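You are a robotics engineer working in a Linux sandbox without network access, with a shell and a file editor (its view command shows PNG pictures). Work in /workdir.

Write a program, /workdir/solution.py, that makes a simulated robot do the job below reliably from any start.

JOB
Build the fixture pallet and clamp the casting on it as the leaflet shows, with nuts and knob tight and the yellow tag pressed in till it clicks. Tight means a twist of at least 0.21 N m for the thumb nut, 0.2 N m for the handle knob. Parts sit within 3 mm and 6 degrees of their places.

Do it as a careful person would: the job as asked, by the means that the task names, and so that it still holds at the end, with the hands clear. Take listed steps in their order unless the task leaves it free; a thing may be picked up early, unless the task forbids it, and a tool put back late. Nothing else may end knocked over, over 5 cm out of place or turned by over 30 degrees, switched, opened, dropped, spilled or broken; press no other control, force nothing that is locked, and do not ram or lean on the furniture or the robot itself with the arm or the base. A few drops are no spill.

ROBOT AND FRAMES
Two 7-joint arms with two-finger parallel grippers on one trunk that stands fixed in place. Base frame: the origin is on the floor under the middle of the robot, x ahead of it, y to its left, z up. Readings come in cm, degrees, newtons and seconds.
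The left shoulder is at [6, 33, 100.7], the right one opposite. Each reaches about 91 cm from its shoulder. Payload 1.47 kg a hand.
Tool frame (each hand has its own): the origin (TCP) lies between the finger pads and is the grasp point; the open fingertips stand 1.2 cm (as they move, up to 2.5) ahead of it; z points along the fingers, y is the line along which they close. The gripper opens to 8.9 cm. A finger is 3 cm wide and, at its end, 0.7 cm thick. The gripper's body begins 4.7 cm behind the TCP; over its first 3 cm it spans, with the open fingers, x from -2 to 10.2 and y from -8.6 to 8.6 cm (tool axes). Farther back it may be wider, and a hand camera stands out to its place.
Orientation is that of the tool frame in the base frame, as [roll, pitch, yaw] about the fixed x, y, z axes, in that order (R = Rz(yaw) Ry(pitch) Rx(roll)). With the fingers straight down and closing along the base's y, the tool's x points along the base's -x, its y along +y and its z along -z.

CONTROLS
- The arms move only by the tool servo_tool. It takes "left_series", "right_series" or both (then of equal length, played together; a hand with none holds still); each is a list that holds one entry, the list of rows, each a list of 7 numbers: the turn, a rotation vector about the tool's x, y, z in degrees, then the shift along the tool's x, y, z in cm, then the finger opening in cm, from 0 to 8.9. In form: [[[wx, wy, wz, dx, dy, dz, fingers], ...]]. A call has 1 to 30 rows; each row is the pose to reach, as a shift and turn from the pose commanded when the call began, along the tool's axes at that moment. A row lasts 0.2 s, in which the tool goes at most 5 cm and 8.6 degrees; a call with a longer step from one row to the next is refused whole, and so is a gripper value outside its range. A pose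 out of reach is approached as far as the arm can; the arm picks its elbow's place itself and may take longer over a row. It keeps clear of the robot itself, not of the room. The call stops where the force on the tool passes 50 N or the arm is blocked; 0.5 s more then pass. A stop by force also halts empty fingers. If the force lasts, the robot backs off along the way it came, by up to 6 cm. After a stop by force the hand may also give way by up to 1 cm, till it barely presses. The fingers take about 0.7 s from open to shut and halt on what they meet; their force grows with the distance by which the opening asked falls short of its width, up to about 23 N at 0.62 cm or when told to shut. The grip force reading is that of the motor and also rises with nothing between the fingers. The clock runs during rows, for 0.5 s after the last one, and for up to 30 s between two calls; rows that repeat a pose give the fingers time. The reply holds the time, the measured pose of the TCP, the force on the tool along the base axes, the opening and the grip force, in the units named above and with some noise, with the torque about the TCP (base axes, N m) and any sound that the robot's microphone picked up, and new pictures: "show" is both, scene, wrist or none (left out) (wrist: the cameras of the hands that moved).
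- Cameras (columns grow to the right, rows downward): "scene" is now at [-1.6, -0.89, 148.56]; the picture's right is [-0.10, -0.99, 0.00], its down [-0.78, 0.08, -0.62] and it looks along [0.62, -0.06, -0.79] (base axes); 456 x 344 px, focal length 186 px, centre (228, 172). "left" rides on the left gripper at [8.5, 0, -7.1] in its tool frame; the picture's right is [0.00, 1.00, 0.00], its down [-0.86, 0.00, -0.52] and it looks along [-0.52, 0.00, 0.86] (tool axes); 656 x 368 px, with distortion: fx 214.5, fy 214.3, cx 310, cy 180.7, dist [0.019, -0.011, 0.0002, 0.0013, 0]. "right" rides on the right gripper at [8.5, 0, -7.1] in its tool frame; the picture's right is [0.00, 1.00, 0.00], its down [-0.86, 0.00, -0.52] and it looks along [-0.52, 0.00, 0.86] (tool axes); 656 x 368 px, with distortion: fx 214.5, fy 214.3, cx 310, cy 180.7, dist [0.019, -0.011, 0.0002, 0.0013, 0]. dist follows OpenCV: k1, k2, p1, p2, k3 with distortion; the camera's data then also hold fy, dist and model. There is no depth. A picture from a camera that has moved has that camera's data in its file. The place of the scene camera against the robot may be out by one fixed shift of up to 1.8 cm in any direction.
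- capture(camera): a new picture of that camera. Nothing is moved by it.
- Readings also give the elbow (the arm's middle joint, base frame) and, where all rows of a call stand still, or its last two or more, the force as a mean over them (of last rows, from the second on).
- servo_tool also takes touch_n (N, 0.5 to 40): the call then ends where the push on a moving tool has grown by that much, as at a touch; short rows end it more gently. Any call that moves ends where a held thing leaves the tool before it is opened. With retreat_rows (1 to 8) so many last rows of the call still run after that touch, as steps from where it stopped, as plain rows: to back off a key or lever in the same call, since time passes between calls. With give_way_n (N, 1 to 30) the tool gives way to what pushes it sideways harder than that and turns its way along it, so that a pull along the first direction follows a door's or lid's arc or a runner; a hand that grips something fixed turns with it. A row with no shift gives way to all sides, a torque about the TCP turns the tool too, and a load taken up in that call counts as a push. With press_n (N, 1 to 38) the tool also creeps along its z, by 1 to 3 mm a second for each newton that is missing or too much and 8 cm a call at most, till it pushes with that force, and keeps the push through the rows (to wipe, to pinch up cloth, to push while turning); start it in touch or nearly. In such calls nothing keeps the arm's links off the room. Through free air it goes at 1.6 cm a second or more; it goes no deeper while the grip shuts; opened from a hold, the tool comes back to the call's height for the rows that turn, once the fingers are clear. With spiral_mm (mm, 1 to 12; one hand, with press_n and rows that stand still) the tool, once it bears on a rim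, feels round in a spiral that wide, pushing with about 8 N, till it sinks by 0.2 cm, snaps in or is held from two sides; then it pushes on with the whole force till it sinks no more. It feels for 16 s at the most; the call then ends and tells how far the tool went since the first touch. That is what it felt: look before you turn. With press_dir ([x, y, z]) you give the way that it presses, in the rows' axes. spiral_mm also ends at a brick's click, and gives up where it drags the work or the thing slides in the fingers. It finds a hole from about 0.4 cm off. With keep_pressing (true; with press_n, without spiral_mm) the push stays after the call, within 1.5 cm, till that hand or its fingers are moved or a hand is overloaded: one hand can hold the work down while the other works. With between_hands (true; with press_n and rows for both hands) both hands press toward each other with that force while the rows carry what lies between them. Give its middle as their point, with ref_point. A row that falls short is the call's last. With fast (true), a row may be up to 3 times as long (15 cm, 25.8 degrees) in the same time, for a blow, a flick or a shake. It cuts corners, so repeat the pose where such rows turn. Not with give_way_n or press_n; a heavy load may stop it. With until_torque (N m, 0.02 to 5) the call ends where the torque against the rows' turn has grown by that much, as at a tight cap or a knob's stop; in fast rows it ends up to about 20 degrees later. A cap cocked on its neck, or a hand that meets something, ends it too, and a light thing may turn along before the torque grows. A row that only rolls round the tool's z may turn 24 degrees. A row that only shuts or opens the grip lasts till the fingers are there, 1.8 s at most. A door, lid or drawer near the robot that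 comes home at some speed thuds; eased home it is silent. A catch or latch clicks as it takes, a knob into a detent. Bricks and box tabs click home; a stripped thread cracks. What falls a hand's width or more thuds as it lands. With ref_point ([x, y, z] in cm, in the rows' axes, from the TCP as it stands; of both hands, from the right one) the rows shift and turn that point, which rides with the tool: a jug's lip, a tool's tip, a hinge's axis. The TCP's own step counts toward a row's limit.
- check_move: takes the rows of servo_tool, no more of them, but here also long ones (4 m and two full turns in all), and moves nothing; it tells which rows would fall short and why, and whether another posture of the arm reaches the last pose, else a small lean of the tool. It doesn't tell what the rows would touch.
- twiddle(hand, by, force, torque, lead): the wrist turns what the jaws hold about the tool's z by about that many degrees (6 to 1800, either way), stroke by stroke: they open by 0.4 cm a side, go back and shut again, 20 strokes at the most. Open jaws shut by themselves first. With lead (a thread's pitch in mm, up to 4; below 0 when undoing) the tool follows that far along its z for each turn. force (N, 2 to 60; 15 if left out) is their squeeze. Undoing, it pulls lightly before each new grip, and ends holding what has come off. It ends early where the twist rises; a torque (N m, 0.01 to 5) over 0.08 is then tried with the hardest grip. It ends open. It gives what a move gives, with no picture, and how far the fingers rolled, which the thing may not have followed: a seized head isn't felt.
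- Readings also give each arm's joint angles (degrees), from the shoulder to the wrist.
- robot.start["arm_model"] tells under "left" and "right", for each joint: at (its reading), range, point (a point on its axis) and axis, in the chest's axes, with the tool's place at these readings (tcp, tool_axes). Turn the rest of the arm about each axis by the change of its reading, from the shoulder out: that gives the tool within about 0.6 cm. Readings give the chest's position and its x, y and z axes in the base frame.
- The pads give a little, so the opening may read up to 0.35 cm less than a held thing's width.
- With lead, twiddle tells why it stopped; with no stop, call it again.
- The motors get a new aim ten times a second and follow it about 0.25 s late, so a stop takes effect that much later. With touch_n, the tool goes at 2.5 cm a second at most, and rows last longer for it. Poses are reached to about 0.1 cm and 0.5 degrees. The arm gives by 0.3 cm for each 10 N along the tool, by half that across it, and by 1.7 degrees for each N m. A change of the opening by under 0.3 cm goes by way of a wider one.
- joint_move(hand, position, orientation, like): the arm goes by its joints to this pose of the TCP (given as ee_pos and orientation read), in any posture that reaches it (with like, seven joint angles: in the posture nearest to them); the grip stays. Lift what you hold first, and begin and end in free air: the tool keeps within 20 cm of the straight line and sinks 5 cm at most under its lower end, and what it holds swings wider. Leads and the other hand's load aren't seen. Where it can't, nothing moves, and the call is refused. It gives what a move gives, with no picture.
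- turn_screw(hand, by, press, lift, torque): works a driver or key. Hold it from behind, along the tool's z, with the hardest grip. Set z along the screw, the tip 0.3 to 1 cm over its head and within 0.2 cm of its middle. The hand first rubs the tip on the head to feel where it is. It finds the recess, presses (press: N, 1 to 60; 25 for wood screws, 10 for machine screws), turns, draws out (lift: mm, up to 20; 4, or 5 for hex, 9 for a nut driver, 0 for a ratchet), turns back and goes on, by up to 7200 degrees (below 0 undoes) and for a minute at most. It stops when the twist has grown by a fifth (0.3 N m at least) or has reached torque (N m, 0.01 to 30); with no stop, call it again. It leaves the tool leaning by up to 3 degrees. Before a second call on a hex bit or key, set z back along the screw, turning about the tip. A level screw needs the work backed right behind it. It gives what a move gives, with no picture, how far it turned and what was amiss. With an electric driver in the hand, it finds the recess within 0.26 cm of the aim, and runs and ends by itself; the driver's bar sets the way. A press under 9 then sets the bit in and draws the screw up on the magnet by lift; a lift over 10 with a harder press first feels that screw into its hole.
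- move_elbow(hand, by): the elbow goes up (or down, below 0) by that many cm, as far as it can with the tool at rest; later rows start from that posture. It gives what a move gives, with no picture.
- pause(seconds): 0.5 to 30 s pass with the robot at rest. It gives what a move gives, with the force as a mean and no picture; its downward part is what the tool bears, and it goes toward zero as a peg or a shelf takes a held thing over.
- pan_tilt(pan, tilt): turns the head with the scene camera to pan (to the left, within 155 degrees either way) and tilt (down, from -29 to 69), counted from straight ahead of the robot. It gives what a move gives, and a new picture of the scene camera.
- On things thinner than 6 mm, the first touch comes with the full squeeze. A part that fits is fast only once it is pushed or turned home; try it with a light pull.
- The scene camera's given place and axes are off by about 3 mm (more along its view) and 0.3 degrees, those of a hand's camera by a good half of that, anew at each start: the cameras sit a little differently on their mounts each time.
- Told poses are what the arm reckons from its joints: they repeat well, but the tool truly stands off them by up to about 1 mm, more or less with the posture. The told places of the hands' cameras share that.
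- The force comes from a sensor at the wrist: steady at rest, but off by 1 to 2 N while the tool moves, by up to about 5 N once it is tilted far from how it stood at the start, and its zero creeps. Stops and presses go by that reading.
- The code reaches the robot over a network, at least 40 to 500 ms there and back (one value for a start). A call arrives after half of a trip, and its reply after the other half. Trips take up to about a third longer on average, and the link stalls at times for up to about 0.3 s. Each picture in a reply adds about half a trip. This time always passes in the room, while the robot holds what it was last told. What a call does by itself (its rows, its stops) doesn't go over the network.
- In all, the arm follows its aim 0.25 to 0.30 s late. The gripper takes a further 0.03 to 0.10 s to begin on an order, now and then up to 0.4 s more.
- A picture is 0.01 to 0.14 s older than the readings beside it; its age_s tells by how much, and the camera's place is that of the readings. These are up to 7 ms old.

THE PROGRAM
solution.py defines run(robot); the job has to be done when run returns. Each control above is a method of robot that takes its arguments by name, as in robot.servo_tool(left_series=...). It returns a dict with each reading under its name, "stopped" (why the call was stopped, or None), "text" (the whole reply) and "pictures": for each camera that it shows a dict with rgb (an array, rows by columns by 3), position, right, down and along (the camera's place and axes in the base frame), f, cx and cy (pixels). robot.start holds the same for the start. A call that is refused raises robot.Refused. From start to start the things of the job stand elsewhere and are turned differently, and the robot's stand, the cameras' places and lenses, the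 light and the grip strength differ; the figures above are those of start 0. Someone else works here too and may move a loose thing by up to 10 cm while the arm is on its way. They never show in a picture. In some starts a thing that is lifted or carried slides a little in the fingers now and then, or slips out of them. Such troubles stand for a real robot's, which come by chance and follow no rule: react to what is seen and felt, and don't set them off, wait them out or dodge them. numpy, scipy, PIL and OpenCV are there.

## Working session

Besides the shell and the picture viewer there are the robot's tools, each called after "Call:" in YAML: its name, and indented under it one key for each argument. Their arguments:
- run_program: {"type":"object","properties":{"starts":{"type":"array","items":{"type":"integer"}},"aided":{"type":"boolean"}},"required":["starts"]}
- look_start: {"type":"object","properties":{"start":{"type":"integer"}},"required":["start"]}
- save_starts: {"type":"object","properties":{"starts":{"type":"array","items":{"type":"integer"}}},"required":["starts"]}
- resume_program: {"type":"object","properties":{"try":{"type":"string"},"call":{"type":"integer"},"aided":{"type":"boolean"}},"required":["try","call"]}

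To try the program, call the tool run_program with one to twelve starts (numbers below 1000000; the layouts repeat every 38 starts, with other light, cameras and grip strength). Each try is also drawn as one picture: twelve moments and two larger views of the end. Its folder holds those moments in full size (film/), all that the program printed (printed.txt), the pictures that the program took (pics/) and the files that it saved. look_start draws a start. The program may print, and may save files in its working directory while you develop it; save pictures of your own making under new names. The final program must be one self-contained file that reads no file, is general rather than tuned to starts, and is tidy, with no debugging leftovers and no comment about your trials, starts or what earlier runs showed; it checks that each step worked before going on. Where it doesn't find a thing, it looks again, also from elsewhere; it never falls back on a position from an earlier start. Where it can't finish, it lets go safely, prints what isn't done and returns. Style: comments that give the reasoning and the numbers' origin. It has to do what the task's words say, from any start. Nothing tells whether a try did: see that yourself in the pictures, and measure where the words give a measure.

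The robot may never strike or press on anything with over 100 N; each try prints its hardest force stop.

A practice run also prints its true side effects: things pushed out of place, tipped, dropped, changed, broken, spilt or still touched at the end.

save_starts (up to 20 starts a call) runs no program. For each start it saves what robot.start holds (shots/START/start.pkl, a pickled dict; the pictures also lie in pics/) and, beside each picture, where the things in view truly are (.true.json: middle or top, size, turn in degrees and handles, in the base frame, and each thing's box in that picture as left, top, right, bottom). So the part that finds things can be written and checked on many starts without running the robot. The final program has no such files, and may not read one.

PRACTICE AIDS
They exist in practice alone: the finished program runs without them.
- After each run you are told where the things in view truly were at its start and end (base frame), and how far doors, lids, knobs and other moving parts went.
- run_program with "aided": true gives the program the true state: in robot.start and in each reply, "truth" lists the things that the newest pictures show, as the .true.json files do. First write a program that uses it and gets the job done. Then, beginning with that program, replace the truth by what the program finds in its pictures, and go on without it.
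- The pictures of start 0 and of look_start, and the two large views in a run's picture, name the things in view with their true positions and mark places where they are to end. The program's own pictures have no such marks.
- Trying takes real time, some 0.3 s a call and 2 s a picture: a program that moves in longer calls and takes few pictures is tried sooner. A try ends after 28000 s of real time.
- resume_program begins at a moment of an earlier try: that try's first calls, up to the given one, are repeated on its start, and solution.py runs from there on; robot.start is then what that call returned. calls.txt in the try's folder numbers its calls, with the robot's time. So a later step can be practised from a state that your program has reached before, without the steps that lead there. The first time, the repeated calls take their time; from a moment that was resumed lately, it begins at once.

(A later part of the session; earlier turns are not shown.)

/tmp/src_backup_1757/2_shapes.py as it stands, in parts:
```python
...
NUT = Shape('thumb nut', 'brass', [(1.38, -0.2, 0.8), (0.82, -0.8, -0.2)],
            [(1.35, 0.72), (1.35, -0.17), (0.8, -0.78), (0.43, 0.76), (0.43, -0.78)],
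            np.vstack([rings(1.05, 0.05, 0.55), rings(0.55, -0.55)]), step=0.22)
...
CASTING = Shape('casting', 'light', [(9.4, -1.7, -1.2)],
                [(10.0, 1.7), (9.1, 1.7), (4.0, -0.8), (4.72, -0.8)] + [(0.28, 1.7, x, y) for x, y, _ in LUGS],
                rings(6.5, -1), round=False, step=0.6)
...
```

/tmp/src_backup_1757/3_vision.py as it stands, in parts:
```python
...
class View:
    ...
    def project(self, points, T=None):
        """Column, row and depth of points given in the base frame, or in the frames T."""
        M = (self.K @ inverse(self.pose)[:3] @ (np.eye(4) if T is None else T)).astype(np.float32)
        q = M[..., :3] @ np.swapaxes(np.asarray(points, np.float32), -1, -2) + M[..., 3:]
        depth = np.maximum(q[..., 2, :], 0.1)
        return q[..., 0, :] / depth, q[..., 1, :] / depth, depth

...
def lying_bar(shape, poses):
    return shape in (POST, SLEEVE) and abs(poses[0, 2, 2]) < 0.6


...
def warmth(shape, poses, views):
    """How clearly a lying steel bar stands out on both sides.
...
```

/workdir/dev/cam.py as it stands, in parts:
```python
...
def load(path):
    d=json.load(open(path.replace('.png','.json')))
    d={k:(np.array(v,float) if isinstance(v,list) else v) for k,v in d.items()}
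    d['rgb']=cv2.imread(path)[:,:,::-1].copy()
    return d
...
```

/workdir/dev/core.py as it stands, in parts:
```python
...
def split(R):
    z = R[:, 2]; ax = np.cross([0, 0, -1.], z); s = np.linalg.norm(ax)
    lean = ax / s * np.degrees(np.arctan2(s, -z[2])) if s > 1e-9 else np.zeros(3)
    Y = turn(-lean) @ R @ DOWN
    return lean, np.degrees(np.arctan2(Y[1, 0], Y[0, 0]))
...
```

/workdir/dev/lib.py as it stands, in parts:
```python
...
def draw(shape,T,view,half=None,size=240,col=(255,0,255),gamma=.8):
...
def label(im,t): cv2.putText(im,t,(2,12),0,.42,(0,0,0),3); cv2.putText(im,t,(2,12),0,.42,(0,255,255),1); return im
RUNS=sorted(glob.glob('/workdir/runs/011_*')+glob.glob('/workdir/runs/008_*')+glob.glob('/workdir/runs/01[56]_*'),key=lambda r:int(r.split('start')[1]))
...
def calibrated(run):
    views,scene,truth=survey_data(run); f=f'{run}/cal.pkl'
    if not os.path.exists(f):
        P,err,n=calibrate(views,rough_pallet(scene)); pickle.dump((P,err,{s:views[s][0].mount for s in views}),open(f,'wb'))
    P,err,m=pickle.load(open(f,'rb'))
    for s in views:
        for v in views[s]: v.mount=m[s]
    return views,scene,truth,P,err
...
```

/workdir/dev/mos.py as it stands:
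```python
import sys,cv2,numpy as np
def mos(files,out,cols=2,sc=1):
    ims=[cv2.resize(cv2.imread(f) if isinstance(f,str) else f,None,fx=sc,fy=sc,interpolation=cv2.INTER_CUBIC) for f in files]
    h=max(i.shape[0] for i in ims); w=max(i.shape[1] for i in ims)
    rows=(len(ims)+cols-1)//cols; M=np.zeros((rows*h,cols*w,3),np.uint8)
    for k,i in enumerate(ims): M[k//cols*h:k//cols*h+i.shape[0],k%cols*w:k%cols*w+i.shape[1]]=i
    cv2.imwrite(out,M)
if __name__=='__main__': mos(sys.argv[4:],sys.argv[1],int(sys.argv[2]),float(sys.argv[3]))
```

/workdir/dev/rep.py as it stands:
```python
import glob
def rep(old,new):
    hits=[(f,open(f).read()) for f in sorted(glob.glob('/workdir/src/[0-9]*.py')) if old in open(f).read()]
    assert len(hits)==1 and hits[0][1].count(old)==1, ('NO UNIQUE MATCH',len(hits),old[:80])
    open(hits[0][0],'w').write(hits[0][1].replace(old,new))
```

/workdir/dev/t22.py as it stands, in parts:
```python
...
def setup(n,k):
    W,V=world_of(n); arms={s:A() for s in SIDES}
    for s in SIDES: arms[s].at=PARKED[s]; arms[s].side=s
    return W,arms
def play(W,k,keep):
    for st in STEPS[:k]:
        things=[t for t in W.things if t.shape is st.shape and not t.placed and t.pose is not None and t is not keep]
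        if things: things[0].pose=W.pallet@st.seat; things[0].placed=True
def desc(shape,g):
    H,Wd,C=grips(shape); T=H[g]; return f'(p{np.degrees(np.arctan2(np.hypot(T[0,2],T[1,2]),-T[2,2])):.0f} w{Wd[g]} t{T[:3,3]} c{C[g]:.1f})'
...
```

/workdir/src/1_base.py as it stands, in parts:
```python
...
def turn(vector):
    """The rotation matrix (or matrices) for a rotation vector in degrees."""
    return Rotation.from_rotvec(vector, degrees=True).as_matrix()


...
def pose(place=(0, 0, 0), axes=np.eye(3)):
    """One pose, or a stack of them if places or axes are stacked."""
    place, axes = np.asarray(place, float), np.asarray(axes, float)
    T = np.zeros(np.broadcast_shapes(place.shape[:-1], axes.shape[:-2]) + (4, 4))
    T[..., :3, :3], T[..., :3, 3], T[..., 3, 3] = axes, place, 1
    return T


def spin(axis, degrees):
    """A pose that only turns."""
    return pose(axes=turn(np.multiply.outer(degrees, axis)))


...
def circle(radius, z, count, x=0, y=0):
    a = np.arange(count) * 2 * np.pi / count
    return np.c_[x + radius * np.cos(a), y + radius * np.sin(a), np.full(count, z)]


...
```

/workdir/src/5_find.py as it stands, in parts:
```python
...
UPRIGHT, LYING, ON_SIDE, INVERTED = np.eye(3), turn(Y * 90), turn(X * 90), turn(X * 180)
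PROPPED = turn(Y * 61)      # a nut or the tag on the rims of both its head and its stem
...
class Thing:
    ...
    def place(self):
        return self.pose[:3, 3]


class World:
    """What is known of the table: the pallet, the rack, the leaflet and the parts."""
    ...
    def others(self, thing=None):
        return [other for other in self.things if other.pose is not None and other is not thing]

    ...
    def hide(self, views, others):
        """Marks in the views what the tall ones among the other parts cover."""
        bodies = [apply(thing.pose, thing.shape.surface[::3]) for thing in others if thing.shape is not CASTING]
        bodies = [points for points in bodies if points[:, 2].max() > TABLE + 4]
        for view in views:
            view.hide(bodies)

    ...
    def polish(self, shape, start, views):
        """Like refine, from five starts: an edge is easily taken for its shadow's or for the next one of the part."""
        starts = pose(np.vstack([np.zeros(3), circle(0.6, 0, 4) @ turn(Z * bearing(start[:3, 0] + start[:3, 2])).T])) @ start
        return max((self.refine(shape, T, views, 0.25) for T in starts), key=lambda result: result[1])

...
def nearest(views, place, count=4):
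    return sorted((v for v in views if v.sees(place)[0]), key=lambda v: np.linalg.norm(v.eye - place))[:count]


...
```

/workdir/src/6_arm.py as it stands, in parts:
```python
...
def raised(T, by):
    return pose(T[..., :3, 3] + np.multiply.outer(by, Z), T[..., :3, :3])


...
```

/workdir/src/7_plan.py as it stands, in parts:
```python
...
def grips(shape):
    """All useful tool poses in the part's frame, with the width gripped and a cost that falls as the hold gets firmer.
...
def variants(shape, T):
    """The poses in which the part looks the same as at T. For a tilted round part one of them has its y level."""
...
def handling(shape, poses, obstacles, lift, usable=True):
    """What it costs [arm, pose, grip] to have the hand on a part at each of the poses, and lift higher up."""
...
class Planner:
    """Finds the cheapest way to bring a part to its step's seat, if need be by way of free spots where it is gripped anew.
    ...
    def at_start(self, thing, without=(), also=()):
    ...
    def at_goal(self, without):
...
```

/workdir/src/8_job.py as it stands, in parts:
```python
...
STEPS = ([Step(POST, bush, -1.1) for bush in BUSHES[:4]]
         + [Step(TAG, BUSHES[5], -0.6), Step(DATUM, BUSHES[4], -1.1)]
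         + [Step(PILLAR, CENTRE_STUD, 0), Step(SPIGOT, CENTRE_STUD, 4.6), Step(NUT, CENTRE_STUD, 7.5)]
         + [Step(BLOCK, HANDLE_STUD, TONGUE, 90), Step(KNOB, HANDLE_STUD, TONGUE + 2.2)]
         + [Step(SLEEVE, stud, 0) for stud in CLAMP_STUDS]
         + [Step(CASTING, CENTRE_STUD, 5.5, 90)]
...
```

View /tmp/v.png

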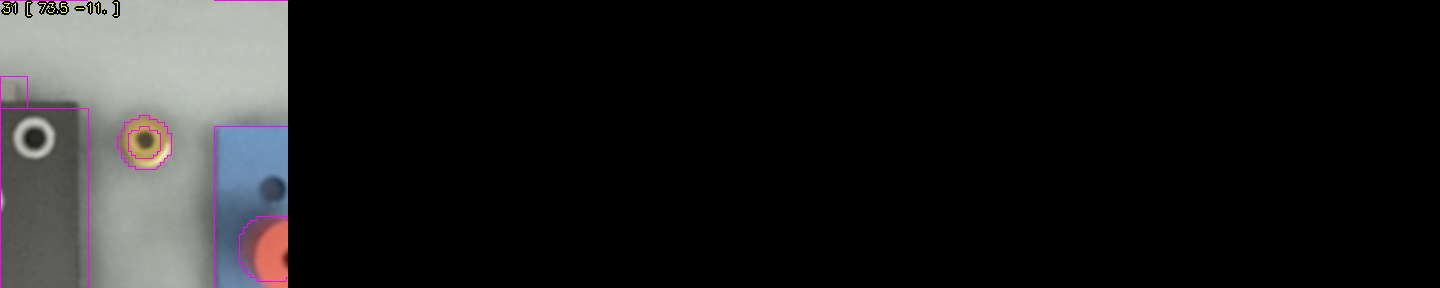

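```bash
cd /workdir/dev; cat t21.py | head -30; ls ../shots | head -3; python - <<'EOF'
import json,glob
f=glob.glob('/workdir/shots/31/pics/*scene.true.json')[0]
for t in json.load(open(f)) if isinstance(json.load(open(f)),list) else json.load(open(f))['things']:
    if 'nut' in t['name'] or 'tag' in t['name']: print(t)
EOF
```

```text
"""close top views with the height map's contours: n:x,y ..."""
from lib import *
def world_of(n):
    run=[r for r in RUNS if r.endswith(f'start{n}')][0]
    views,scene,truth,P,err=calibrated(run); V=views['left']+views['right']
    W=World(P); W.rack,W.leaflet=pickle.load(open(run+'/fix.pkl','rb'))
    for th,(nm,T,m,l) in zip(W.things,pickle.load(open(run+'/found.pkl','rb'))): th.pose,th.merit,th.leaning=T,m,l
    return W,V
if __name__=='__main__':
    ims=[]
    for a in sys.argv[1:]:
        n,c=a.split(':'); c=np.array([float(x) for x in c.split(',')]+[74.8]); W,V=world_of(n); s=18
        v=min((v for v in V if v.sees(c)[0]),key=lambda v:angle(v.eye-c,Z)); im=plane_pic([v],pose(c),16,16,s); im=(255*(im/255.)**.7).astype(np.uint8)
        a=-(np.arange(16*s)+.5)/s+8; H=Obstacles(W.heights()).top(grid(a,a,[0])+c,0).reshape(len(a),-1)
        e=(abs(H-np.roll(H,1,0))>.3)|(abs(H-np.roll(H,1,1))>.3); im[e]=(255,0,255)
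        ims.append(label(im,f'{n} {c[:2]}'))
    mos(ims,'/tmp/v.png',5)
0
1
10
{'name': 'thumb nut', 'centre': [41.5, -22.1, 74.8], 'size': [2.8, 2.8, 1.6], 'yaw': 161.0, 'tilt': 0, 'foot_top_z': [74.0, 75.6], 'box': [273, 196, 280, 203]}
```

```bash
cd /workdir/dev; cat > t24.py <<'EOF'
from t22 import *
n,k,c='31',8,np.array([73.5,-11]); W,arms=setup(n,k); st=STEPS[k]
th=min((t for t in W.things if t.shape is st.shape and t.pose is not None),key=lambda t:np.linalg.norm(t.place[:2]-c)); play(W,k,th)
pl=Planner(W,arms,st.shape,st)
spots,obs=pl.spots(th); print(np.array(spots))
H,Wd,C=grips(NUT); pitch=np.round(np.degrees(np.arctan2(H[:,0,2],-H[:,2,2]))).astype(int)
print('median',np.median(C))
def summ(tab):
    ok=np.isfinite(tab); return {int(p):(round(float(C[ok&(pitch==p)].min()),1),round(float(tab[ok&(pitch==p)].min()),1)) for p in sorted(set(pitch[ok]))}
print('start',summ(pl.at_start(th)[1].min((0,1))))
print('goal',summ(pl.at_goal([th])[1].min((0,1))))
for name,axes in (('up',UPRIGHT),('lying',LYING),('inv',INVERTED),('prop',PROPPED)):
    tab=np.inf
    for spot in spots:
      for yaw in range(0,360,45):
        ax=turn(Z*yaw)@axes
        tab=np.minimum(tab,handling(NUT,variants(NUT,raised(pose(spot,ax),-(NUT.surface@ax.T)[:,2].min())),obs,12).min((0,1)))
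    print(name,summ(tab))
EOF
python t24.py
```

```text
[[ 43.85 -10.16  74.  ]
 [ 43.84  12.23  74.  ]
 [ 43.84  19.69  74.  ]
 [ 46.81 -17.62  75.6 ]
 [ 51.24  16.71  74.  ]
 [ 54.21 -17.62  75.6 ]
 [ 46.81 -25.08  75.6 ]]
median 0.3745134996443359
start {-165: (1.0, 3.6), -150: (1.0, 2.4), 135: (1.0, 2.7), 150: (1.0, 2.4), 165: (1.0, 3.6), 180: (1.1, 23.5)}
goal {-60: (0.5, 2.3), -45: (0.4, 2.3), -30: (0.2, 1.6), -15: (0.2, 0.6), 0: (0.0, 0.2), 15: (0.2, 1.2), 30: (0.2, 1.7), 45: (0.4, 2.3), 60: (0.5, 2.3)}
up {-60: (0.5, 1.1), -45: (0.4, 0.7), -30: (0.2, 0.4), -15: (0.2, 0.1), 0: (0.0, 0.0), 15: (0.2, 0.1), 30: (0.2, 0.4), 45: (0.4, 0.7)}
lying {-150: (0.2, 1.1), -135: (0.2, 0.7), -120: (0.0, 0.4), -105: (0.0, 0.1), -90: (0.0, 0.0), -75: (0.0, 0.1), -60: (0.0, 0.4), -45: (0.2, 0.7), 30: (0.2, 1.1), 45: (0.2, 0.7), 60: (0.0, 0.4), 75: (0.0, 0.1), 90: (0.0, 0.0), 105: (0.0, 0.1), 120: (0.0, 0.4), 135: (0.2, 0.7)}
inv {-165: (1.0, 0.5), -150: (1.0, 0.8), -135: (1.0, 1.1), 135: (1.0, 1.1), 150: (1.0, 0.8), 165: (1.0, 0.5), 180: (0.7, 0.0)}
prop {-120: (0.2, 1.1), -105: (0.0, 0.7), -90: (0.0, 0.4), -75: (0.0, 0.1), -60: (0.0, 0.0), -45: (0.0, 0.1), -30: (0.1, 0.4), -15: (0.2, 0.7), 0: (0.2, 1.1), 15: (0.2, 0.7), 30: (0.1, 0.4), 45: (0.0, 0.1), 60: (0.0, 0.0), 75: (0.0, 0.1), 90: (0.0, 0.4), 105: (0.0, 0.7)}
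```

```bash
cd /workdir/dev; cat >> t24.py <<'EOF'
S=pl.at_start(th)[1].min((0,1)); ok=np.flatnonzero(np.isfinite(S))
tab=np.inf
for spot in spots:
  for yaw in range(0,360,45):
    ax=turn(Z*yaw)@LYING
    tab=np.minimum(tab,handling(NUT,variants(NUT,raised(pose(spot,ax),-(NUT.surface@ax.T)[:,2].min())),obs,12).min((0,1)))
for g in ok: print(desc(NUT,g),S[g],tab[g])
print()
for g in np.flatnonzero(np.isfinite(tab)&np.isin(pitch,(135,-135,150,-150))): print(pitch[g],desc(NUT,g),S[g],tab[g])
EOF
python t24.py | tail -n +14
```

```text
prop {-120: (0.2, 1.1), -105: (0.0, 0.7), -90: (0.0, 0.4), -75: (0.0, 0.1), -60: (0.0, 0.0), -45: (0.0, 0.1), -30: (0.1, 0.4), -15: (0.2, 0.7), 0: (0.2, 1.1), 15: (0.2, 0.7), 30: (0.1, 0.4), 45: (0.0, 0.1), 60: (0.0, 0.0), 75: (0.0, 0.1), 90: (0.0, 0.4), 105: (0.0, 0.7)}
(p180 w2.75 t[-1.    0.   -1.87] c1.1) 23.54452268757934 inf
(p180 w2.75 t[ 1.    0.   -1.87] c1.1) 23.632666989947506 inf
(p165 w2.75 t[ 0.4   0.   -2.06] c1.0) 3.6127600216725586 inf
(p150 w2.75 t[-0.22  0.   -2.08] c1.0) 2.4091261172154663 inf
(p135 w2.75 t[-0.83  0.   -1.94] c1.0) 2.6614930281384828 inf
(p150 w2.75 t[ 0.22  0.   -2.08] c1.0) 2.4402551197865723 inf
(p165 w2.75 t[-0.4   0.   -2.06] c1.0) 3.6127600216725586 inf

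135 (p135 w2.75 t[-2.24  0.   -0.53] c1.4) inf 0.7
135 (p135 w2.75 t[-2.1   0.   -0.39] c0.8) inf 0.7
135 (p135 w2.75 t[-1.96  0.   -0.25] c0.5) inf 0.7
135 (p135 w2.75 t[-1.82  0.   -0.11] c0.4) inf 0.7
135 (p135 w2.75 t[-1.68  0.    0.03] c0.4) inf 0.7
135 (p135 w2.75 t[-1.54  0.    0.18] c0.4) inf 0.7
135 (p135 w2.75 t[-1.89  0.   -0.88] c0.7) inf 0.7
135 (p135 w2.75 t[-1.75  0.   -0.74] c0.4) inf 0.7
135 (p135 w2.75 t[-1.61  0.   -0.6 ] c0.2) inf 0.7
135 (p135 w2.75 t[-1.47  0.   -0.46] c0.2) inf 0.7
135 (p135 w2.75 t[-1.54  0.   -1.24] c0.6) inf 0.7
135 (p135 w2.75 t[-1.4  0.  -1.1] c0.2) inf 1.1
-135 (p135 w2.75 t[ 1.54  0.   -1.24] c0.6) inf 0.7
-135 (p135 w2.75 t[ 1.4  0.  -1.1] c0.2) inf 1.1
-135 (p135 w2.75 t[ 1.89  0.   -0.88] c0.7) inf 0.7
-135 (p135 w2.75 t[ 1.75  0.   -0.74] c0.4) inf 0.7
-135 (p135 w2.75 t[ 1.61  0.   -0.6 ] c0.2) inf 0.7
-135 (p135 w2.75 t[ 1.47  0.   -0.46] c0.2) inf 0.7
-135 (p135 w2.75 t[ 2.24  0.   -0.53] c1.4) inf 0.7
-135 (p135 w2.75 t[ 2.1   0.   -0.39] c0.8) inf 0.7
-135 (p135 w2.75 t[ 1.96  0.   -0.25] c0.5) inf 0.7
-135 (p135 w2.75 t[ 1.82  0.   -0.11] c0.4) inf 0.7
-135 (p135 w2.75 t[1.68 0.   0.03] c0.4) inf 0.7
-135 (p135 w2.75 t[1.54 0.   0.18] c0.4) inf 0.7
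-150 (p150 w2.75 t[ 1.52  0.   -1.33] c0.8) inf 1.079839
-150 (p150 w2.75 t[ 1.42  0.   -1.16] c0.4) inf 1.0797673
-150 (p150 w2.75 t[ 1.32  0.   -0.99] c0.2) inf 1.079694
-150 (p150 w2.75 t[ 1.22  0.   -0.81] c0.2) inf 1.4796189
-150 (p150 w2.75 t[ 1.95  0.   -1.08] c1.3) inf 1.0788714
-150 (p150 w2.75 t[ 1.85  0.   -0.91] c0.6) inf 1.0788188
-150 (p150 w2.75 t[ 1.75  0.   -0.74] c0.5) inf 1.0787653
-150 (p150 w2.75 t[ 1.65  0.   -0.56] c0.4) inf 1.0787109
-150 (p150 w2.75 t[ 1.55  0.   -0.39] c0.4) inf 1.0786558
-150 (p150 w2.75 t[ 1.45  0.   -0.22] c0.4) inf 1.0786003
```

```bash
cd /workdir/dev; cat lib.py | head -40; python - <<'EOF'
from lib import *
import collections
cnt=collections.defaultdict(list)
for run in RUNS:
    views,scene,truth,P,err=calibrated(run)
    for t in truth:
        if t.get('tilt',0)>8: cnt[t['name']].append((run.split('start')[1],t['tilt']))
    for (n,T,m,l) in pickle.load(open(run+'/found.pkl','rb')):
        if T is not None and T[2,2]<-0.5 and 'sleeve' not in n: print(run[-8:],n,T[:3,3],m)
for k,v in cnt.items(): print(k,v)
EOF
```

```text
import glob, json, pickle, sys, time, os
sys.path.insert(0,'/workdir/dev')
for f in sorted(glob.glob('/workdir/src/[0-9]*.py')): exec(compile(open(f).read(), f, 'exec'))
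from mos import mos
np.set_printoptions(precision=2, suppress=True, linewidth=200)
def loadpic(path):
    d=json.load(open(path.replace('.png','.json'))); d['rgb']=cv2.imread(path)[:,:,::-1].copy(); return d
def draw(shape,T,view,half=None,size=240,col=(255,0,255),gamma=.8):
    u,v,d=view.project(T[None,:3,3]); half=half or (shape.radius*1.35+.3)*view.K[0,0]/d[0]
    s=size/2/half; A=np.array([[s,0,size/2-s*u[0]],[0,s,size/2-s*v[0]]])
    im=cv2.warpAffine(view.rgb[:,:,::-1],A,(size,size),flags=cv2.INTER_CUBIC); im=(255*(im/255.)**gamma).astype(np.uint8)
    if col:
        TT,E=shape.facing(T[None],view.eye); E=shape.outlines[E]; u,v,_=view.project(E[...,:3],TT); vis=np.abs(E[...,3:]).sum(-1)
        for a,b,w in zip(u[0],v[0],vis[0]):
            if w: cv2.circle(im,(int((a*s+A[0,2])*16),int((b*s+A[1,2])*16)),16,col,-1,cv2.LINE_AA,4)
    return im
def label(im,t): cv2.putText(im,t,(2,12),0,.42,(0,0,0),3); cv2.putText(im,t,(2,12),0,.42,(0,255,255),1); return im
RUNS=sorted(glob.glob('/workdir/runs/011_*')+glob.glob('/workdir/runs/008_*')+glob.glob('/workdir/runs/01[56]_*'),key=lambda r:int(r.split('start')[1]))
def survey_data(run):
    views={s:[View(loadpic(f),opening=8.9) for f in sorted(glob.glob(f'{run}/pics/*_{s}.png'))[1:]] for s in ('left','right')}
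    scene=View(loadpic(sorted(glob.glob(f'{run}/pics/*_scene.png'))[-1]))
    truth=pickle.load(open(f'{run}/truth.pkl','rb')) if os.path.exists(f'{run}/truth.pkl') else []
    truth=[dict(t,name=t['name'].replace('data ','')) for t in truth if 'pallet' not in t['name']]
    return views,scene,truth
def calibrated(run):
    views,scene,truth=survey_data(run); f=f'{run}/cal.pkl'
    if not os.path.exists(f):
        P,err,n=calibrate(views,rough_pallet(scene)); pickle.dump((P,err,{s:views[s][0].mount for s in views}),open(f,'wb'))
    P,err,m=pickle.load(open(f,'rb'))
    for s in views:
        for v in views[s]: v.mount=m[s]
    return views,scene,truth,P,err
KINDS={s.name:s for s in (POST,TAG,DATUM,PILLAR,SPIGOT,NUT,BLOCK,KNOB,SLEEVE,CASTING,FINGER,WASHER)}
def best_views(views,p,n=4):
    vs=[v for v in views if v.sees(p)[0]]
    return sorted(vs,key=lambda v:np.linalg.norm(v.eye-p))[:n]
def plane_pic(views,T,w,h,s):
    """median picture of the rectangle +-w/2 (x, rows) by +-h/2 (y, columns) in frame T"""
    a=-(np.arange(int(w*s))+.5)/s+w/2; b=-(np.arange(int(h*s))+.5)/s+h/2
    P=apply(T,grid(a,b,[0])); st=[]
5_start2 clamp finger [ 57.44 -17.93  75.35] 0.6946087142801647
1_start3 clamp finger [46.64 -3.24 75.26] 0.5924118182904341
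8_start5 rest post [ 61.11 -52.66  77.3 ] 0.6350640637835671
_start23 clamp finger [36.5  -8.47 75.45] 0.7413391674041194
_start31 thumb nut [ 73.53 -11.05  74.8 ] 0.5099585524865737
thumb nut [('0', 32), ('0', 62), ('0', 90), ('4', 62), ('12', 90), ('12', 46), ('15', 64), ('22', 90), ('31', 180), ('32', 62), ('35', 27), ('36', 180)]
clamp finger [('1', 90), ('2', 21), ('3', 24), ('9', 28), ('23', 24), ('23', 180), ('33', 180)]
rest post [('5', 91), ('5', 91), ('8', 91), ('11', 91), ('11', 91), ('17', 91), ('21', 91), ('22', 91), ('23', 91), ('23', 91), ('24', 91), ('37', 91)]
centre pillar [('8', 90), ('9', 90), ('11', 90), ('24', 90), ('28', 90), ('29', 90)]
tag [('19', 59)]
```

```bash
cd /workdir/dev; cat > t25.py <<'EOF'
from lib import *
ims=[]
for run in RUNS:
    n=run.split('start')[1]
    if n not in sys.argv[1:]: continue
    views,scene,truth,P,err=calibrated(run); V=views['left']+views['right']
    W=World(P); W.rack,W.leaflet=pickle.load(open(run+'/fix.pkl','rb'))
    for t in truth:
        if 'nut' in t['name']:
            c=np.array(t['centre']); f=min((f for f in pickle.load(open(run+'/found.pkl','rb')) if f[1] is not None),key=lambda f:np.linalg.norm(f[1][:3,3]-c))
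            r=[W.polish(NUT,pose(c,ax),V)[1] for ax in (UPRIGHT,INVERTED)]
            print(n,c,t['tilt'],'found',f[0],f[1][:3,3],f[1][2,2].round(2),round(f[2],2),'up/inv',np.round(r,2))
            for v in nearest(V,c): ims.append(label(draw(NUT,pose(c),v,size=180,col=None),f"{n} {t['tilt']}"))
mos(ims,'/tmp/v.png',8)
EOF
python t25.py 31 36
```

```text
31 [ 41.5 -22.1  74.8] 0 found thumb nut [ 41.4  -22.12  74.8 ] 1.0 0.68 up/inv [0.65 0.39]
31 [ 73.7 -11.1  74.8] 180 found thumb nut [ 73.53 -11.05  74.8 ] -1.0 0.51 up/inv [0.48 0.51]
31 [ 40.7 -33.1  74.8] 0 found thumb nut [ 40.6  -33.18  74.8 ] 1.0 0.66 up/inv [0.66 0.43]
36 [33.2 -3.5 74.8] 0 found thumb nut [33.28 -3.61 74.8 ] 1.0 0.62 up/inv [0.62 0.39]
36 [59.9 -0.3 74.8] 180 found thumb nut [59.86 -0.4  74.8 ] 1.0 0.54 up/inv [0.54 0.52]
```

View /tmp/v.png

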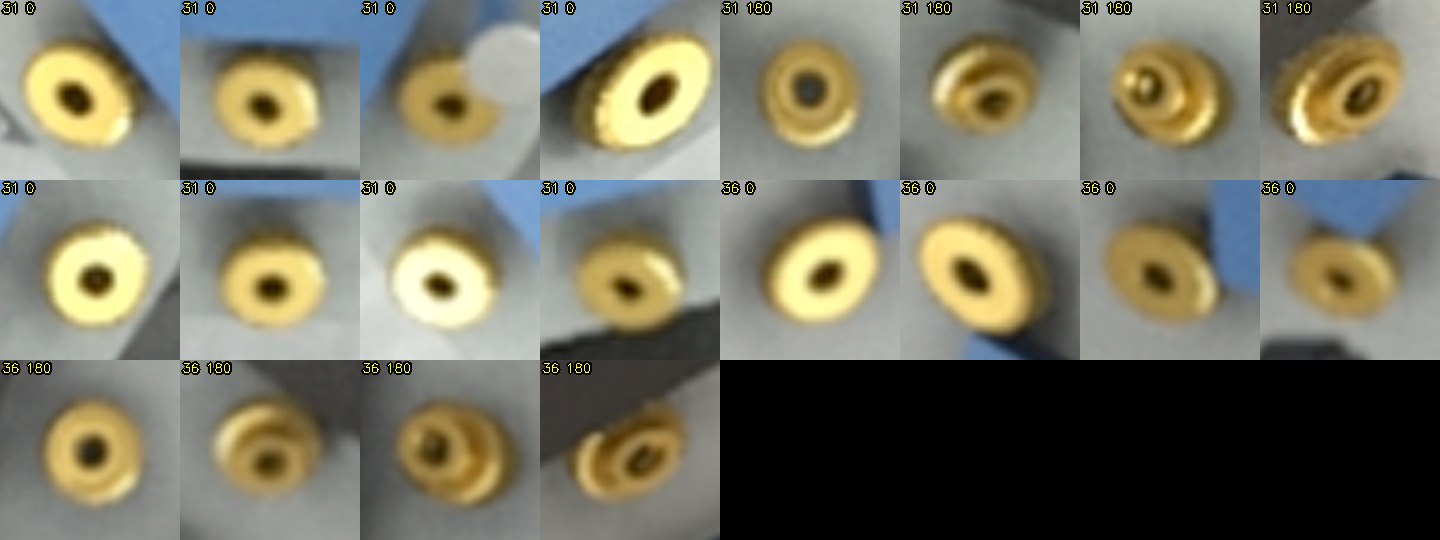

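```bash
cd /workdir/dev; cat ../src/3_vision.py
```

```text
# ---------------------------------------------------------------- pictures

def ramp(value, low, high):
    return np.clip((value - low) / (high - low), 0, 1)


def blur(image, sigma):
    return cv2.GaussianBlur(image, (0, 0), sigma)


def sample(image, u, v):
    return cv2.remap(image, u.astype(np.float32), v.astype(np.float32), cv2.INTER_LINEAR)


def edge_field(image):
    """Edge strength and direction as a vector at twice the angle, so that dark-on-light equals light-on-dark.

    It is divided by the contrast nearby: faint steel on the grey table then counts like orange on blue.
    """
    dx, dy = (cv2.Scharr(image, -1, *d, scale=1 / 32) for d in ((1, 0), (0, 1)))
    xx, xy, yy = ((a * b).sum(2) for a, b in ((dx, dx), (dx, dy), (dy, dy)))
    contrast = blur(xx + yy, 2.5) + 3 * np.median((xx + yy)[::4, ::4]) + 0.5
    return np.dstack([xx - yy, 2 * xy]) / (2 * contrast[..., None])


class View:
    """One picture, freed of distortion, with its camera's pose and the maps that shapes are matched against."""

    def __init__(self, picture, mount=None, opening=None):
        self.K = np.array([[picture['f'], 0, picture['cx']], [0, picture.get('fy', picture['f']), picture['cy']],
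                           [0, 0, 1.]])
        size = picture['rgb'].shape[1::-1]
        maps = cv2.initUndistortRectifyMap(self.K, np.array(picture.get('dist', [0] * 5), float), None, self.K,
                                           size, cv2.CV_32FC1)
        self.rgb = cv2.remap(np.asarray(picture['rgb']), *maps, cv2.INTER_CUBIC, borderMode=cv2.BORDER_REPLICATE)
        self.told = pose(picture['position'], np.transpose([picture['right'], picture['down'], picture['along']]))
        self.mount = np.eye(4) if mount is None else mount
        free = np.zeros(size[::-1], np.uint8)
        free[3:-3, 3:-3] = 1
        if opening is not None:
            free[-24:] = 0          # the gripper's body
            self.hide_fingers(free, opening)
        self.free = self.open = free      # free of the gripper; and also of tall things in the way

    @property
    def pose(self):
        return self.told @ self.mount

    @property
    def eye(self):
        return self.pose[:3, 3]

    def hide_fingers(self, free, opening):
        axes = np.array([[0, 1, 0], [-0.857, 0, -0.515], [-0.515, 0, 0.857]])   # the camera in the tool frame
        for low, high in gripper_boxes(opening)[:10]:
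            q = (grid(*zip(low, high)) - CAMERA) @ axes.T @ self.K.T
            cv2.fillConvexPoly(free, cv2.convexHull(np.round(q[:, :2] / q[:, 2:]).astype(np.int32)), 0)
        free[:] = cv2.erode(free, np.ones((7, 7), np.uint8))

    def project(self, points, T=None):
        """Column, row and depth of points given in the base frame, or in the frames T."""
        M = (self.K @ inverse(self.pose)[:3] @ (np.eye(4) if T is None else T)).astype(np.float32)
        q = M[..., :3] @ np.swapaxes(np.asarray(points, np.float32), -1, -2) + M[..., 3:]
        depth = np.maximum(q[..., 2, :], 0.1)
        return q[..., 0, :] / depth, q[..., 1, :] / depth, depth

    def sees(self, points):
        u, v, depth = self.project(np.reshape(points, (-1, 3)))
        rows, columns = self.free.shape
        return (depth > 3) & (self.open[np.clip(v, 0, rows - 1).astype(int), np.clip(u, 0, columns - 1).astype(int)] > 0)

    def hide(self, bodies):
        self.open = self.free.copy()
        for points in bodies:
            u, v, depth = self.project(points)
            if depth.min() > 2:
                outline = cv2.convexHull(np.c_[u, v].astype(np.int32))
                cv2.fillConvexPoly(self.open, outline, 0)
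                cv2.polylines(self.open, [outline], True, 0, 5)

    def from_above(self, middle, half, scale):
        """Grey picture of a level square round middle; rows run along x and columns along y."""
        a = np.arange(-int(half * scale), int(half * scale) + 1) / scale
        u, v, _ = self.project(grid(a, a, [0]) + middle)
        return sample(self.rgb, u.reshape(len(a), -1), v.reshape(len(a), -1)).astype(np.float32).mean(2)

    # Each map takes up to 3 MB, so only about as many are kept as one search of the table's 18 pictures needs.

    @functools.lru_cache(60)
    def edges(self, softness, kind):
        """The edges and whether a pixel is free, as suits a 'plain', a 'coloured' or a 'glaring' part."""
        if softness:
            gain = np.float32([np.hypot(1, softness / 1.1)] * 2 + [1])      # makes up for what the blur takes
            return blur(self.edges(0, kind), softness) * gain
        image = self.rgb.astype(np.float32)
        if kind == 'glaring':       # the streak along a lying steel bar would pass for its side
            grey = image.mean(2)
            table = cv2.medianBlur(cv2.resize(grey, None, fx=1 / 8, fy=1 / 8, interpolation=cv2.INTER_AREA).astype(np.uint8), 9)
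            table = np.maximum(cv2.resize(table, grey.shape[::-1]), np.median(grey[::4, ::4]))
            image *= np.minimum(1, 1.05 * table / (grey + 0.01))[..., None]
        field = edge_field(blur(image, 0.7))
        if kind == 'coloured':      # edges of hue know neither shadow nor glare
            field = 0.7 * field + 0.4 * edge_field(blur(self.balanced()[..., :2] * 150, 0.7))
        return np.dstack([field * self.free[..., None], self.free]).astype(np.float32)

    @functools.lru_cache(20)
    def balanced(self):
        """Log red/green, log blue/green and log brightness, each against the grey of the surroundings."""
        r, g, b = cv2.split(np.log(blur(self.rgb.astype(np.float32), 0.7) + 8))
        planes = np.dstack([r - g, b - g, np.maximum(r, np.maximum(g, b))])
        some = planes[::4, ::4][self.free[::4, ::4] > 0]
        grey = some[(np.abs(some[:, 0] - some[:, 1]) < 0.4) & (some[:, 2] > 4.5)]
        return planes - (np.median(grey, 0) if len(grey) > 200 else np.float32([0, 0, 5.1]))

    @functools.lru_cache(20)
    def colour(self, name):
        """How well each pixel fits a colour, 0 to 1, paired with whether it is free of the gripper."""
        return np.dstack([COLOURS[name](*cv2.split(self.balanced())) * self.free, self.free]).astype(np.float32)

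    @functools.lru_cache(20)
    def redness(self):
        return np.dstack([blur(self.balanced()[..., 0], 1.0), self.free]).astype(np.float32)

    def busy(self):
        """The density of edges round each pixel."""
        return blur(np.linalg.norm(self.edges(1.5, 'plain')[..., :2], axis=2) ** 2, 6)

    def around(self, name):
        """The share of a colour and the density of edges round each pixel, and whether it is free."""
        return np.dstack([blur(self.colour(name)[..., 0], 3), self.busy, self.free]).astype(np.float32)


def lying_bar(shape, poses):
    return shape in (POST, SLEEVE) and abs(poses[0, 2, 2]) < 0.6


def match(shape, poses, views, softness=0, thin=1):
    """For each pose: how well the shape's outline lies on edges, how well its colour fits, and the pixels of outline seen."""
    sums = np.zeros((4, len(poses)))
    kind = 'coloured' if shape.colour in BRIGHT else 'glaring' if lying_bar(shape, poses) else 'plain'
    for view in views:
        shown = np.flatnonzero(view.sees(poses[:, :3, 3])) if len(poses) > 500 else np.arange(len(poses))
        for chunk in np.array_split(shown, len(shown) // 1000 + 1) if len(shown) else []:
            T, which = shape.facing(poses[chunk], view.eye)
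            edges = shape.outlines[which, ::thin]
            u, v, depth = view.project(edges[..., :3], T)
            du, dv, _ = view.project(edges[..., :3] + edges[..., 3:], T)
            du, dv = du - u, dv - v
            length = np.hypot(du, dv) + 1e-6
            found = sample(view.edges(softness, kind), u, v)
            weight = length * thin * (depth > 3)
            along = (found[..., 0] * (dv * dv - du * du) - found[..., 1] * 2 * du * dv) / length ** 2
            sums[:2, chunk] += (weight * along).sum(1), (weight * found[..., 2]).sum(1)
            u, v, depth = view.project(shape.inside, T)
            sums[2:, chunk] += (sample(view.colour(shape.colour), u, v) / depth[..., None]).sum(1).T
    # The added 30 pixels of outline keep a scrap at the picture's border from scoring high.
    return sums[0] / (sums[1] + 30), sums[2] / (sums[3] + 1e-6), sums[1]


def warmth(shape, poses, views):
    """How clearly a lying steel bar stands out on both sides.

    Its outline drowns in its own shadow and glare, but it mirrors the room and so is some 3 % redder than the table.
    """
    radius, low, high = shape.solids[0]
    points = grid([0], np.array([-1.6, -0.45, 0.45, 1.6]) * radius, np.linspace(low + 0.3, high - 0.3, 6))
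    sums = np.zeros((2, len(poses)))
    for view in views:
        shown = np.flatnonzero(view.sees(poses[:, :3, 3]))
        for chunk in np.array_split(shown, len(shown) // 5000 + 1) if len(shown) else []:
            u, v, depth = view.project(points, shape.facing(poses[chunk], view.eye)[0])
            red, free = np.moveaxis(sample(view.redness(), u, v).reshape(-1, 4, 6, 2), -1, 0)
            sides = np.clip((red[:, 1:3].mean(1, keepdims=True) - red[:, ::3]) / 0.025, -0.5, 1)
            weight = free.min(1) / depth.mean(1, keepdims=True)
            sums[:, chunk] += (weight * (sides.mean(1) + sides.min(1)) / 2).sum(1), weight.sum(1)
    return sums[0] / (sums[1] + 0.05)


def merit(shape, poses, views, softness=0, thin=1, held=False):
    """About 0.5 to 0.9 for a part that is really there, and up to 0.35 for chance."""
    edge, colour, _ = match(shape, poses, views, softness, thin)
    score = edge + 0.6 * (np.minimum(colour, 0.85) - 0.85)
    if lying_bar(shape, poses) and not held:
        score += 0.5 * (warmth(shape, poses, views) - 0.35)
    return score


def fit(shape, start, views, reach, axes=np.eye(3), rounds=7, cost=None, held=False):
    """The best pose near start, by cross-entropy search, and its merit.

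    reach holds the spreads of shift and turn along the given axes; a zero keeps that freedom fixed.
    cost gives a penalty for poses that are unlikely.
    """
    reach = np.array(reach, float)
    loose = np.flatnonzero(reach)
    mean, spread = np.zeros(len(loose)), np.diag(reach[loose] ** 2)
    pixel = min(np.linalg.norm(v.eye - start[:3, 3]) / v.K[0, 0] for v in views)
    lever = np.array([1, 1, 1] + [np.radians(shape.radius) * 0.6] * 3)[loose] / pixel

    def moved(steps):
        full = np.zeros((len(steps), 6))
        full[:, loose] = steps
        return pose(start[:3, 3] + full[:, :3] @ axes.T, turn(full[:, 3:] @ axes.T) @ start[:3, :3])

    for left in range(rounds, 0, -1):
        pixels = np.sqrt(np.mean(np.diag(spread) * lever ** 2))
        softness = 0 if left < 3 or pixels < 1.5 else 1.5 if pixels < 4 else 3
        steps = RANDOM.multivariate_normal(mean, spread, 30 * len(loose))
        poses = moved(steps)
        score = merit(shape, poses, views, softness, 2 if softness else 1, held) - (cost(poses) if cost else 0)
        best = steps[np.argsort(-score)[:4 * len(loose)]]
        mean, spread = best.mean(0), 0.15 * spread + np.cov(best.T, bias=True)
    best = moved([mean])
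    if shape in (CASTING, FINGER) and reach[5]:
        best[0] = (by_lugs if shape is CASTING else by_hole)(best[0], views)
    return best[0], merit(shape, best, views, held=held)[0] - (cost(best)[0] if cost else 0)


def by_lugs(T, views):
    """The casting's pose, turned so that the lugs' dark holes lie amid their bright rims; its outline hardly tells."""
    poses, score = T @ spin(Z, np.arange(-18, 18, 0.5)), 0
    points = (LUGS[:, None] + np.vstack([[0, 0, 0], circle(0.42, 0, 6)])).reshape(-1, 3)
    for view in views:
        u, v, _ = view.project(points, poses)
        light, free = (sample(image, u, v).reshape(len(poses), -1, 7) for image in (view.balanced()[..., 2], view.open))
        score += (np.clip(light[..., 1:].mean(2) - light[..., 0], -0.3, 0.6) * free.min(2)).sum(1)
    return poses[np.argmax(score)]


def by_hole(T, views):
    """The clamp finger's pose, turned end for end if its face is clearly less even where the hole should not be."""
    poses, uneven = T @ spin(Z, [0, 180]), np.zeros(2)
    for view in views:
        facing = unit(view.eye - T[:3, 3]) @ T[:3, 2]
        u, v, depth = view.project(np.vstack([circle(r, 0.5 * np.sign(facing), 8, -1.1) for r in (0.1, 0.35, 0.6)]), poses)
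        uneven += sample(view.balanced(), u, v).std(1).sum(1) * sample(view.open, u, v).min() * facing ** 2 / depth.mean()
    return poses[int(uneven[1] > 1.15 * uneven[0])]
```

```bash
cd /workdir/dev; cat > t26.py <<'EOF'
from lib import *
def one(run):
    n=run.split('start')[1]; out=[]
    views,scene,truth,P,err=calibrated(run); V=views['left']+views['right']
    W=World(P); W.rack,W.leaflet=pickle.load(open(run+'/fix.pkl','rb'))
    for th,(nm,T,m,l) in zip(W.things,pickle.load(open(run+'/found.pkl','rb'))): th.pose,th.merit,th.leaning=T,m,l
    for th in W.things:
        if th.shape is NUT and th.pose is not None and abs(th.pose[2,2])>.999:
            W.hide(V,W.others(th)); c=th.place
            r=[W.polish(NUT,pose(c,ax),V)[1] for ax in (UPRIGHT,INVERTED)]
            sp=[]
            for v in nearest(V,c):
                pts=np.vstack([circle(rr,.78,16) for rr in (.7,.85,1.0)])+c
                u,w,_=v.project(pts); g=cv2.remap(v.rgb.astype(np.float32).mean(2),u[None].astype(np.float32),w[None].astype(np.float32),cv2.INTER_LINEAR)[0]
                sp.append(np.log(np.percentile(g,85)/np.percentile(g,15)))
            out.append((round(r[0]-r[1],2),n,np.round(r,2).tolist(),np.round(sp,2).tolist()))
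    return out
from multiprocessing import Pool
with Pool(2) as p: R=sum(p.map(one,RUNS),[])
print(len(R))
for r in sorted(R)[:14]: print(r)
print()
for r in sorted(R,key=lambda r:-np.median(r[3]))[:10]: print(r)
EOF
time python t26.py
```

```text
101
(np.float64(-0.03), '31', [0.48, 0.51], [0.14000000059604645, 0.3700000047683716, 0.3100000023841858, 0.30000001192092896])
(np.float64(0.02), '36', [0.54, 0.52], [0.14000000059604645, 0.25, 0.36000001430511475, 0.2800000011920929])
(np.float64(0.15), '8', [0.66, 0.51], [0.07000000029802322, 0.019999999552965164, 0.17000000178813934, 0.05000000074505806])
(np.float64(0.18), '19', [0.6, 0.42], [0.05999999865889549, 0.07999999821186066, 0.07000000029802322, 0.49000000953674316])
(np.float64(0.18), '5', [0.5, 0.32], [0.05000000074505806, 0.09000000357627869, 0.05000000074505806, 0.11999999731779099])
(np.float64(0.19), '33', [0.59, 0.4], [0.10000000149011612, 0.07999999821186066, 0.10999999940395355, 0.05999999865889549])
(np.float64(0.22), '19', [0.67, 0.45], [1.1699999570846558, 0.05999999865889549, 0.05999999865889549, 0.05999999865889549])
(np.float64(0.22), '19', [0.71, 0.49], [0.10000000149011612, 0.03999999910593033, 0.05000000074505806, 0.07000000029802322])
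(np.float64(0.22), '3', [0.68, 0.46], [0.07000000029802322, 0.05000000074505806, 0.05999999865889549, 0.07000000029802322])
(np.float64(0.23), '1', [0.71, 0.47], [0.11999999731779099, 0.07999999821186066, 0.05000000074505806, 0.09000000357627869])
(np.float64(0.23), '15', [0.65, 0.42], [0.07000000029802322, 0.05000000074505806, 0.09000000357627869, 0.03999999910593033])
(np.float64(0.23), '26', [0.7, 0.47], [0.05000000074505806, 0.09000000357627869, 0.07999999821186066, 0.07000000029802322])
(np.float64(0.23), '3', [0.66, 0.43], [0.05999999865889549, 0.07999999821186066, 0.09000000357627869, 0.03999999910593033])
(np.float64(0.23), '31', [0.66, 0.43], [0.029999999329447746, 0.07999999821186066, 0.029999999329447746, 0.05000000074505806])

(np.float64(-0.03), '31', [0.48, 0.51], [0.14000000059604645, 0.3700000047683716, 0.3100000023841858, 0.30000001192092896])
(np.float64(0.02), '36', [0.54, 0.52], [0.14000000059604645, 0.25, 0.36000001430511475, 0.2800000011920929])
(np.float64(0.28), '25', [0.75, 0.48], [0.20999999344348907, 0.2199999988079071, 0.15000000596046448, 0.15000000596046448])
(np.float64(0.33), '21', [0.76, 0.43], [0.20000000298023224, 0.11999999731779099, 0.05999999865889549, 0.1899999976158142])
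(np.float64(0.35), '13', [0.85, 0.51], [0.18000000715255737, 0.10999999940395355, 0.15000000596046448, 0.14000000059604645])
(np.float64(0.27), '11', [0.74, 0.46], [0.2800000011920929, 0.14000000059604645, 0.05999999865889549, 0.12999999523162842])
(np.float64(0.29), '25', [0.8, 0.51], [0.03999999910593033, 0.1899999976158142, 0.07999999821186066, 0.18000000715255737])
(np.float64(0.32), '10', [0.82, 0.5], [0.10999999940395355, 0.11999999731779099, 0.14000000059604645, 0.14000000059604645])
(np.float64(0.28), '17', [0.78, 0.49], [0.11999999731779099, 0.10999999940395355, 0.14000000059604645, 0.14000000059604645])
(np.float64(0.41), '16', [0.91, 0.5], [0.27000001072883606, 0.019999999552965164, 0.10999999940395355, 0.12999999523162842])/workdir/dev/t26.py:15: RuntimeWarning: divide by zero encountered in scalar divide
  sp.append(np.log(np.percentile(g,85)/np.percentile(g,15)))
/workdir/dev/t26.py:15: RuntimeWarning: divide by zero encountered in scalar divide
  sp.append(np.log(np.percentile(g,85)/np.percentile(g,15)))

real	0m40.266s
user	1m8.843s
sys	0m1.976s
```

```bash
cd /workdir/dev; cat > /tmp/e.py <<'EOF'
from rep import rep
rep("""    if lying_bar(shape, poses) and not held:
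        score += 0.5 * (warmth(shape, poses, views) - 0.35)
    return score
""","""    if lying_bar(shape, poses) and not held:
        score += 0.5 * (warmth(shape, poses, views) - 0.35)
    # The glare on an upturned nut's bevel blurs its edges, so that it fits about as well the right way up.
    return score + 0.1 * (shape is NUT and poses[0, 2, 2] < -0.99)
""")
rep("""                    if period == 360 and thing.merit > 0.2:     # the sweep is too coarse to tell the ends apart
""","""                    if (period == 360 or shape is NUT) and thing.merit > 0.2:   # the sweep is too coarse to tell the ends apart
""")
rep('''    """The same lying part with its ends swapped, its main body staying where it is."""
''','''    """The same part with its ends swapped; if it is lying, its main body stays where it is."""
    if shape.round and abs(T[2, 2]) > 0.99:
        return T @ spin(X, 180)
''')
rep("""        good = (touching >= min(1.3 * half, 1.6)) & (free | (shape is CASTING))
""","""        # An upturned nut can only be turned over by a grip on about half its head's height.
        weak = touching < min(1.3 * half, 1.6)
        good = (~weak | (shape is NUT) & (touching > 0.38)) & (free | (shape is CASTING))
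""")
rep("""0.35 * abs(aside) + sum(extra))[good])""","""0.35 * abs(aside) + 3 * weak + sum(extra))[good])""")
EOF
PYTHONPATH=. python /tmp/e.py; python t24.py | cut -c1-400 | tail -n +8 | head -40;  python t22.py 31:8:73.5,-11
```

```text
median 0.42053867426838487
start {-165: (1.0, 3.6), -150: (1.0, 2.4), 135: (1.0, 2.7), 150: (1.0, 2.4), 165: (1.0, 3.6), 180: (1.1, 23.5)}
goal {-60: (0.5, 2.3), -45: (0.4, 2.3), -30: (0.2, 1.6), -15: (0.2, 0.6), 0: (0.0, 0.2), 15: (0.2, 1.2), 30: (0.2, 1.7), 45: (0.4, 2.3), 60: (0.5, 2.3)}
up {-60: (0.5, 1.1), -45: (0.4, 0.7), -30: (0.2, 0.4), -15: (0.2, 0.1), 0: (0.0, 0.0), 15: (0.2, 0.1), 30: (0.2, 0.4), 45: (0.4, 0.7)}
lying {-150: (0.2, 1.1), -135: (0.2, 0.7), -120: (0.0, 0.4), -105: (0.0, 0.1), -90: (0.0, 0.0), -75: (0.0, 0.1), -60: (0.0, 0.4), -45: (0.2, 0.7), 30: (0.2, 1.1), 45: (0.2, 0.7), 60: (0.0, 0.4), 75: (0.0, 0.1), 90: (0.0, 0.0), 105: (0.0, 0.1), 120: (0.0, 0.4), 135: (0.2, 0.7)}
inv {-165: (1.0, 0.1), -150: (1.0, 0.4), -135: (1.0, 0.7), 120: (4.7, 1.5), 135: (1.0, 0.7), 150: (1.0, 0.4), 165: (1.0, 0.1), 180: (0.7, 0.0)}
prop {-120: (0.2, 1.1), -105: (0.0, 0.7), -90: (0.0, 0.4), -75: (0.0, 0.1), -60: (0.0, 0.0), -45: (0.0, 0.1), -30: (0.1, 0.4), -15: (0.2, 0.7), 0: (0.2, 1.1), 15: (0.2, 0.7), 30: (0.1, 0.4), 45: (0.0, 0.1), 60: (0.0, 0.0), 75: (0.0, 0.1), 90: (0.0, 0.4), 105: (0.0, 0.7)}
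(p180 w2.75 t[-1.    0.   -2.07] c4.6) 27.050965970936616 inf
(p180 w2.75 t[-1.    0.   -1.87] c1.1) 23.54452268757934 inf
(p180 w2.75 t[ 1.    0.   -2.07] c4.6) 27.139108365956147 inf
(p180 w2.75 t[ 1.    0.   -1.87] c1.1) 23.632666989947506 inf
(p165 w2.75 t[-0.13  0.   -2.12] c4.3) 6.083284636606239 inf
(p165 w2.75 t[ 0.35  0.   -2.25] c4.5) 7.121977516283057 inf
(p165 w2.75 t[ 0.4   0.   -2.06] c1.0) 3.6127600216725586 inf
(p150 w2.75 t[-0.32  0.   -2.26] c4.5) 5.903153368104957 inf
(p150 w2.75 t[-0.22  0.   -2.08] c1.0) 2.4091261172154663 inf
(p135 w2.75 t[-0.97  0.   -2.09] c4.7) 5.949270296238512 inf
(p135 w2.75 t[-0.83  0.   -1.94] c1.0) 2.6614930281384828 inf
(p150 w2.75 t[ 0.32  0.   -2.26] c4.5) 5.934282489885352 inf
(p150 w2.75 t[ 0.22  0.   -2.08] c1.0) 2.4402551197865723 inf
(p165 w2.75 t[-0.35  0.   -2.25] c4.5) 7.121977516283057 inf
(p165 w2.75 t[-0.4   0.   -2.06] c1.0) 3.6127600216725586 inf
(p165 w2.75 t[ 0.13  0.   -2.12] c4.3) 6.1160422764911875 inf

135 (p135 w2.75 t[-2.39  0.   -0.67] c4.8) inf 0.7
135 (p135 w2.75 t[-2.24  0.   -0.53] c1.4) inf 0.7
135 (p135 w2.75 t[-2.1   0.   -0.39] c0.8) inf 0.7
135 (p135 w2.75 t[-1.96  0.   -0.25] c0.5) inf 0.7
135 (p135 w2.75 t[-1.82  0.   -0.11] c0.4) inf 0.7
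135 (p135 w2.75 t[-1.68  0.    0.03] c0.4) inf 0.7
135 (p135 w2.75 t[-1.54  0.    0.18] c0.4) inf 0.7
135 (p135 w2.75 t[-2.03  0.   -1.03] c4.5) inf 0.7
135 (p135 w2.75 t[-1.89  0.   -0.88] c0.7) inf 0.7
135 (p135 w2.75 t[-1.75  0.   -0.74] c0.4) inf 0.7
135 (p135 w2.75 t[-1.61  0.   -0.6 ] c0.2) inf 0.7
135 (p135 w2.75 t[-1.47  0.   -0.46] c0.2) inf 0.7
135 (p135 w2.75 t[-1.68  0.   -1.38] c4.3) inf 0.7
135 (p135 w2.75 t[-1.54  0.   -1.24] c0.6) inf 0.7
135 (p135 w2.75 t[-1.4  0.  -1.1] c0.2) inf 1.1
-135 (p135 w2.75 t[ 1.68  0.   -1.38] c4.3) inf 0.7
== 31:8:73.5,-11 thumb nut [ 73.53 -11.05  74.8 ] [ 0. -0. -1.] 
 start ok 16 ['(p150 w2.75 t[-0.22  0.   -2.08] c1.0)2.4', '(p150 w2.75 t[ 0.22  0.   -2.08] c1.0)2.4', '(p135 w2.75 t[-0.83  0.   -1.94] c1.0)2.7', '(p165 w2.75 t[ 0.4   0.   -2.06] c1.0)3.6']
 goal ok 115 common 0 best inf aside 5.690157845006299
```

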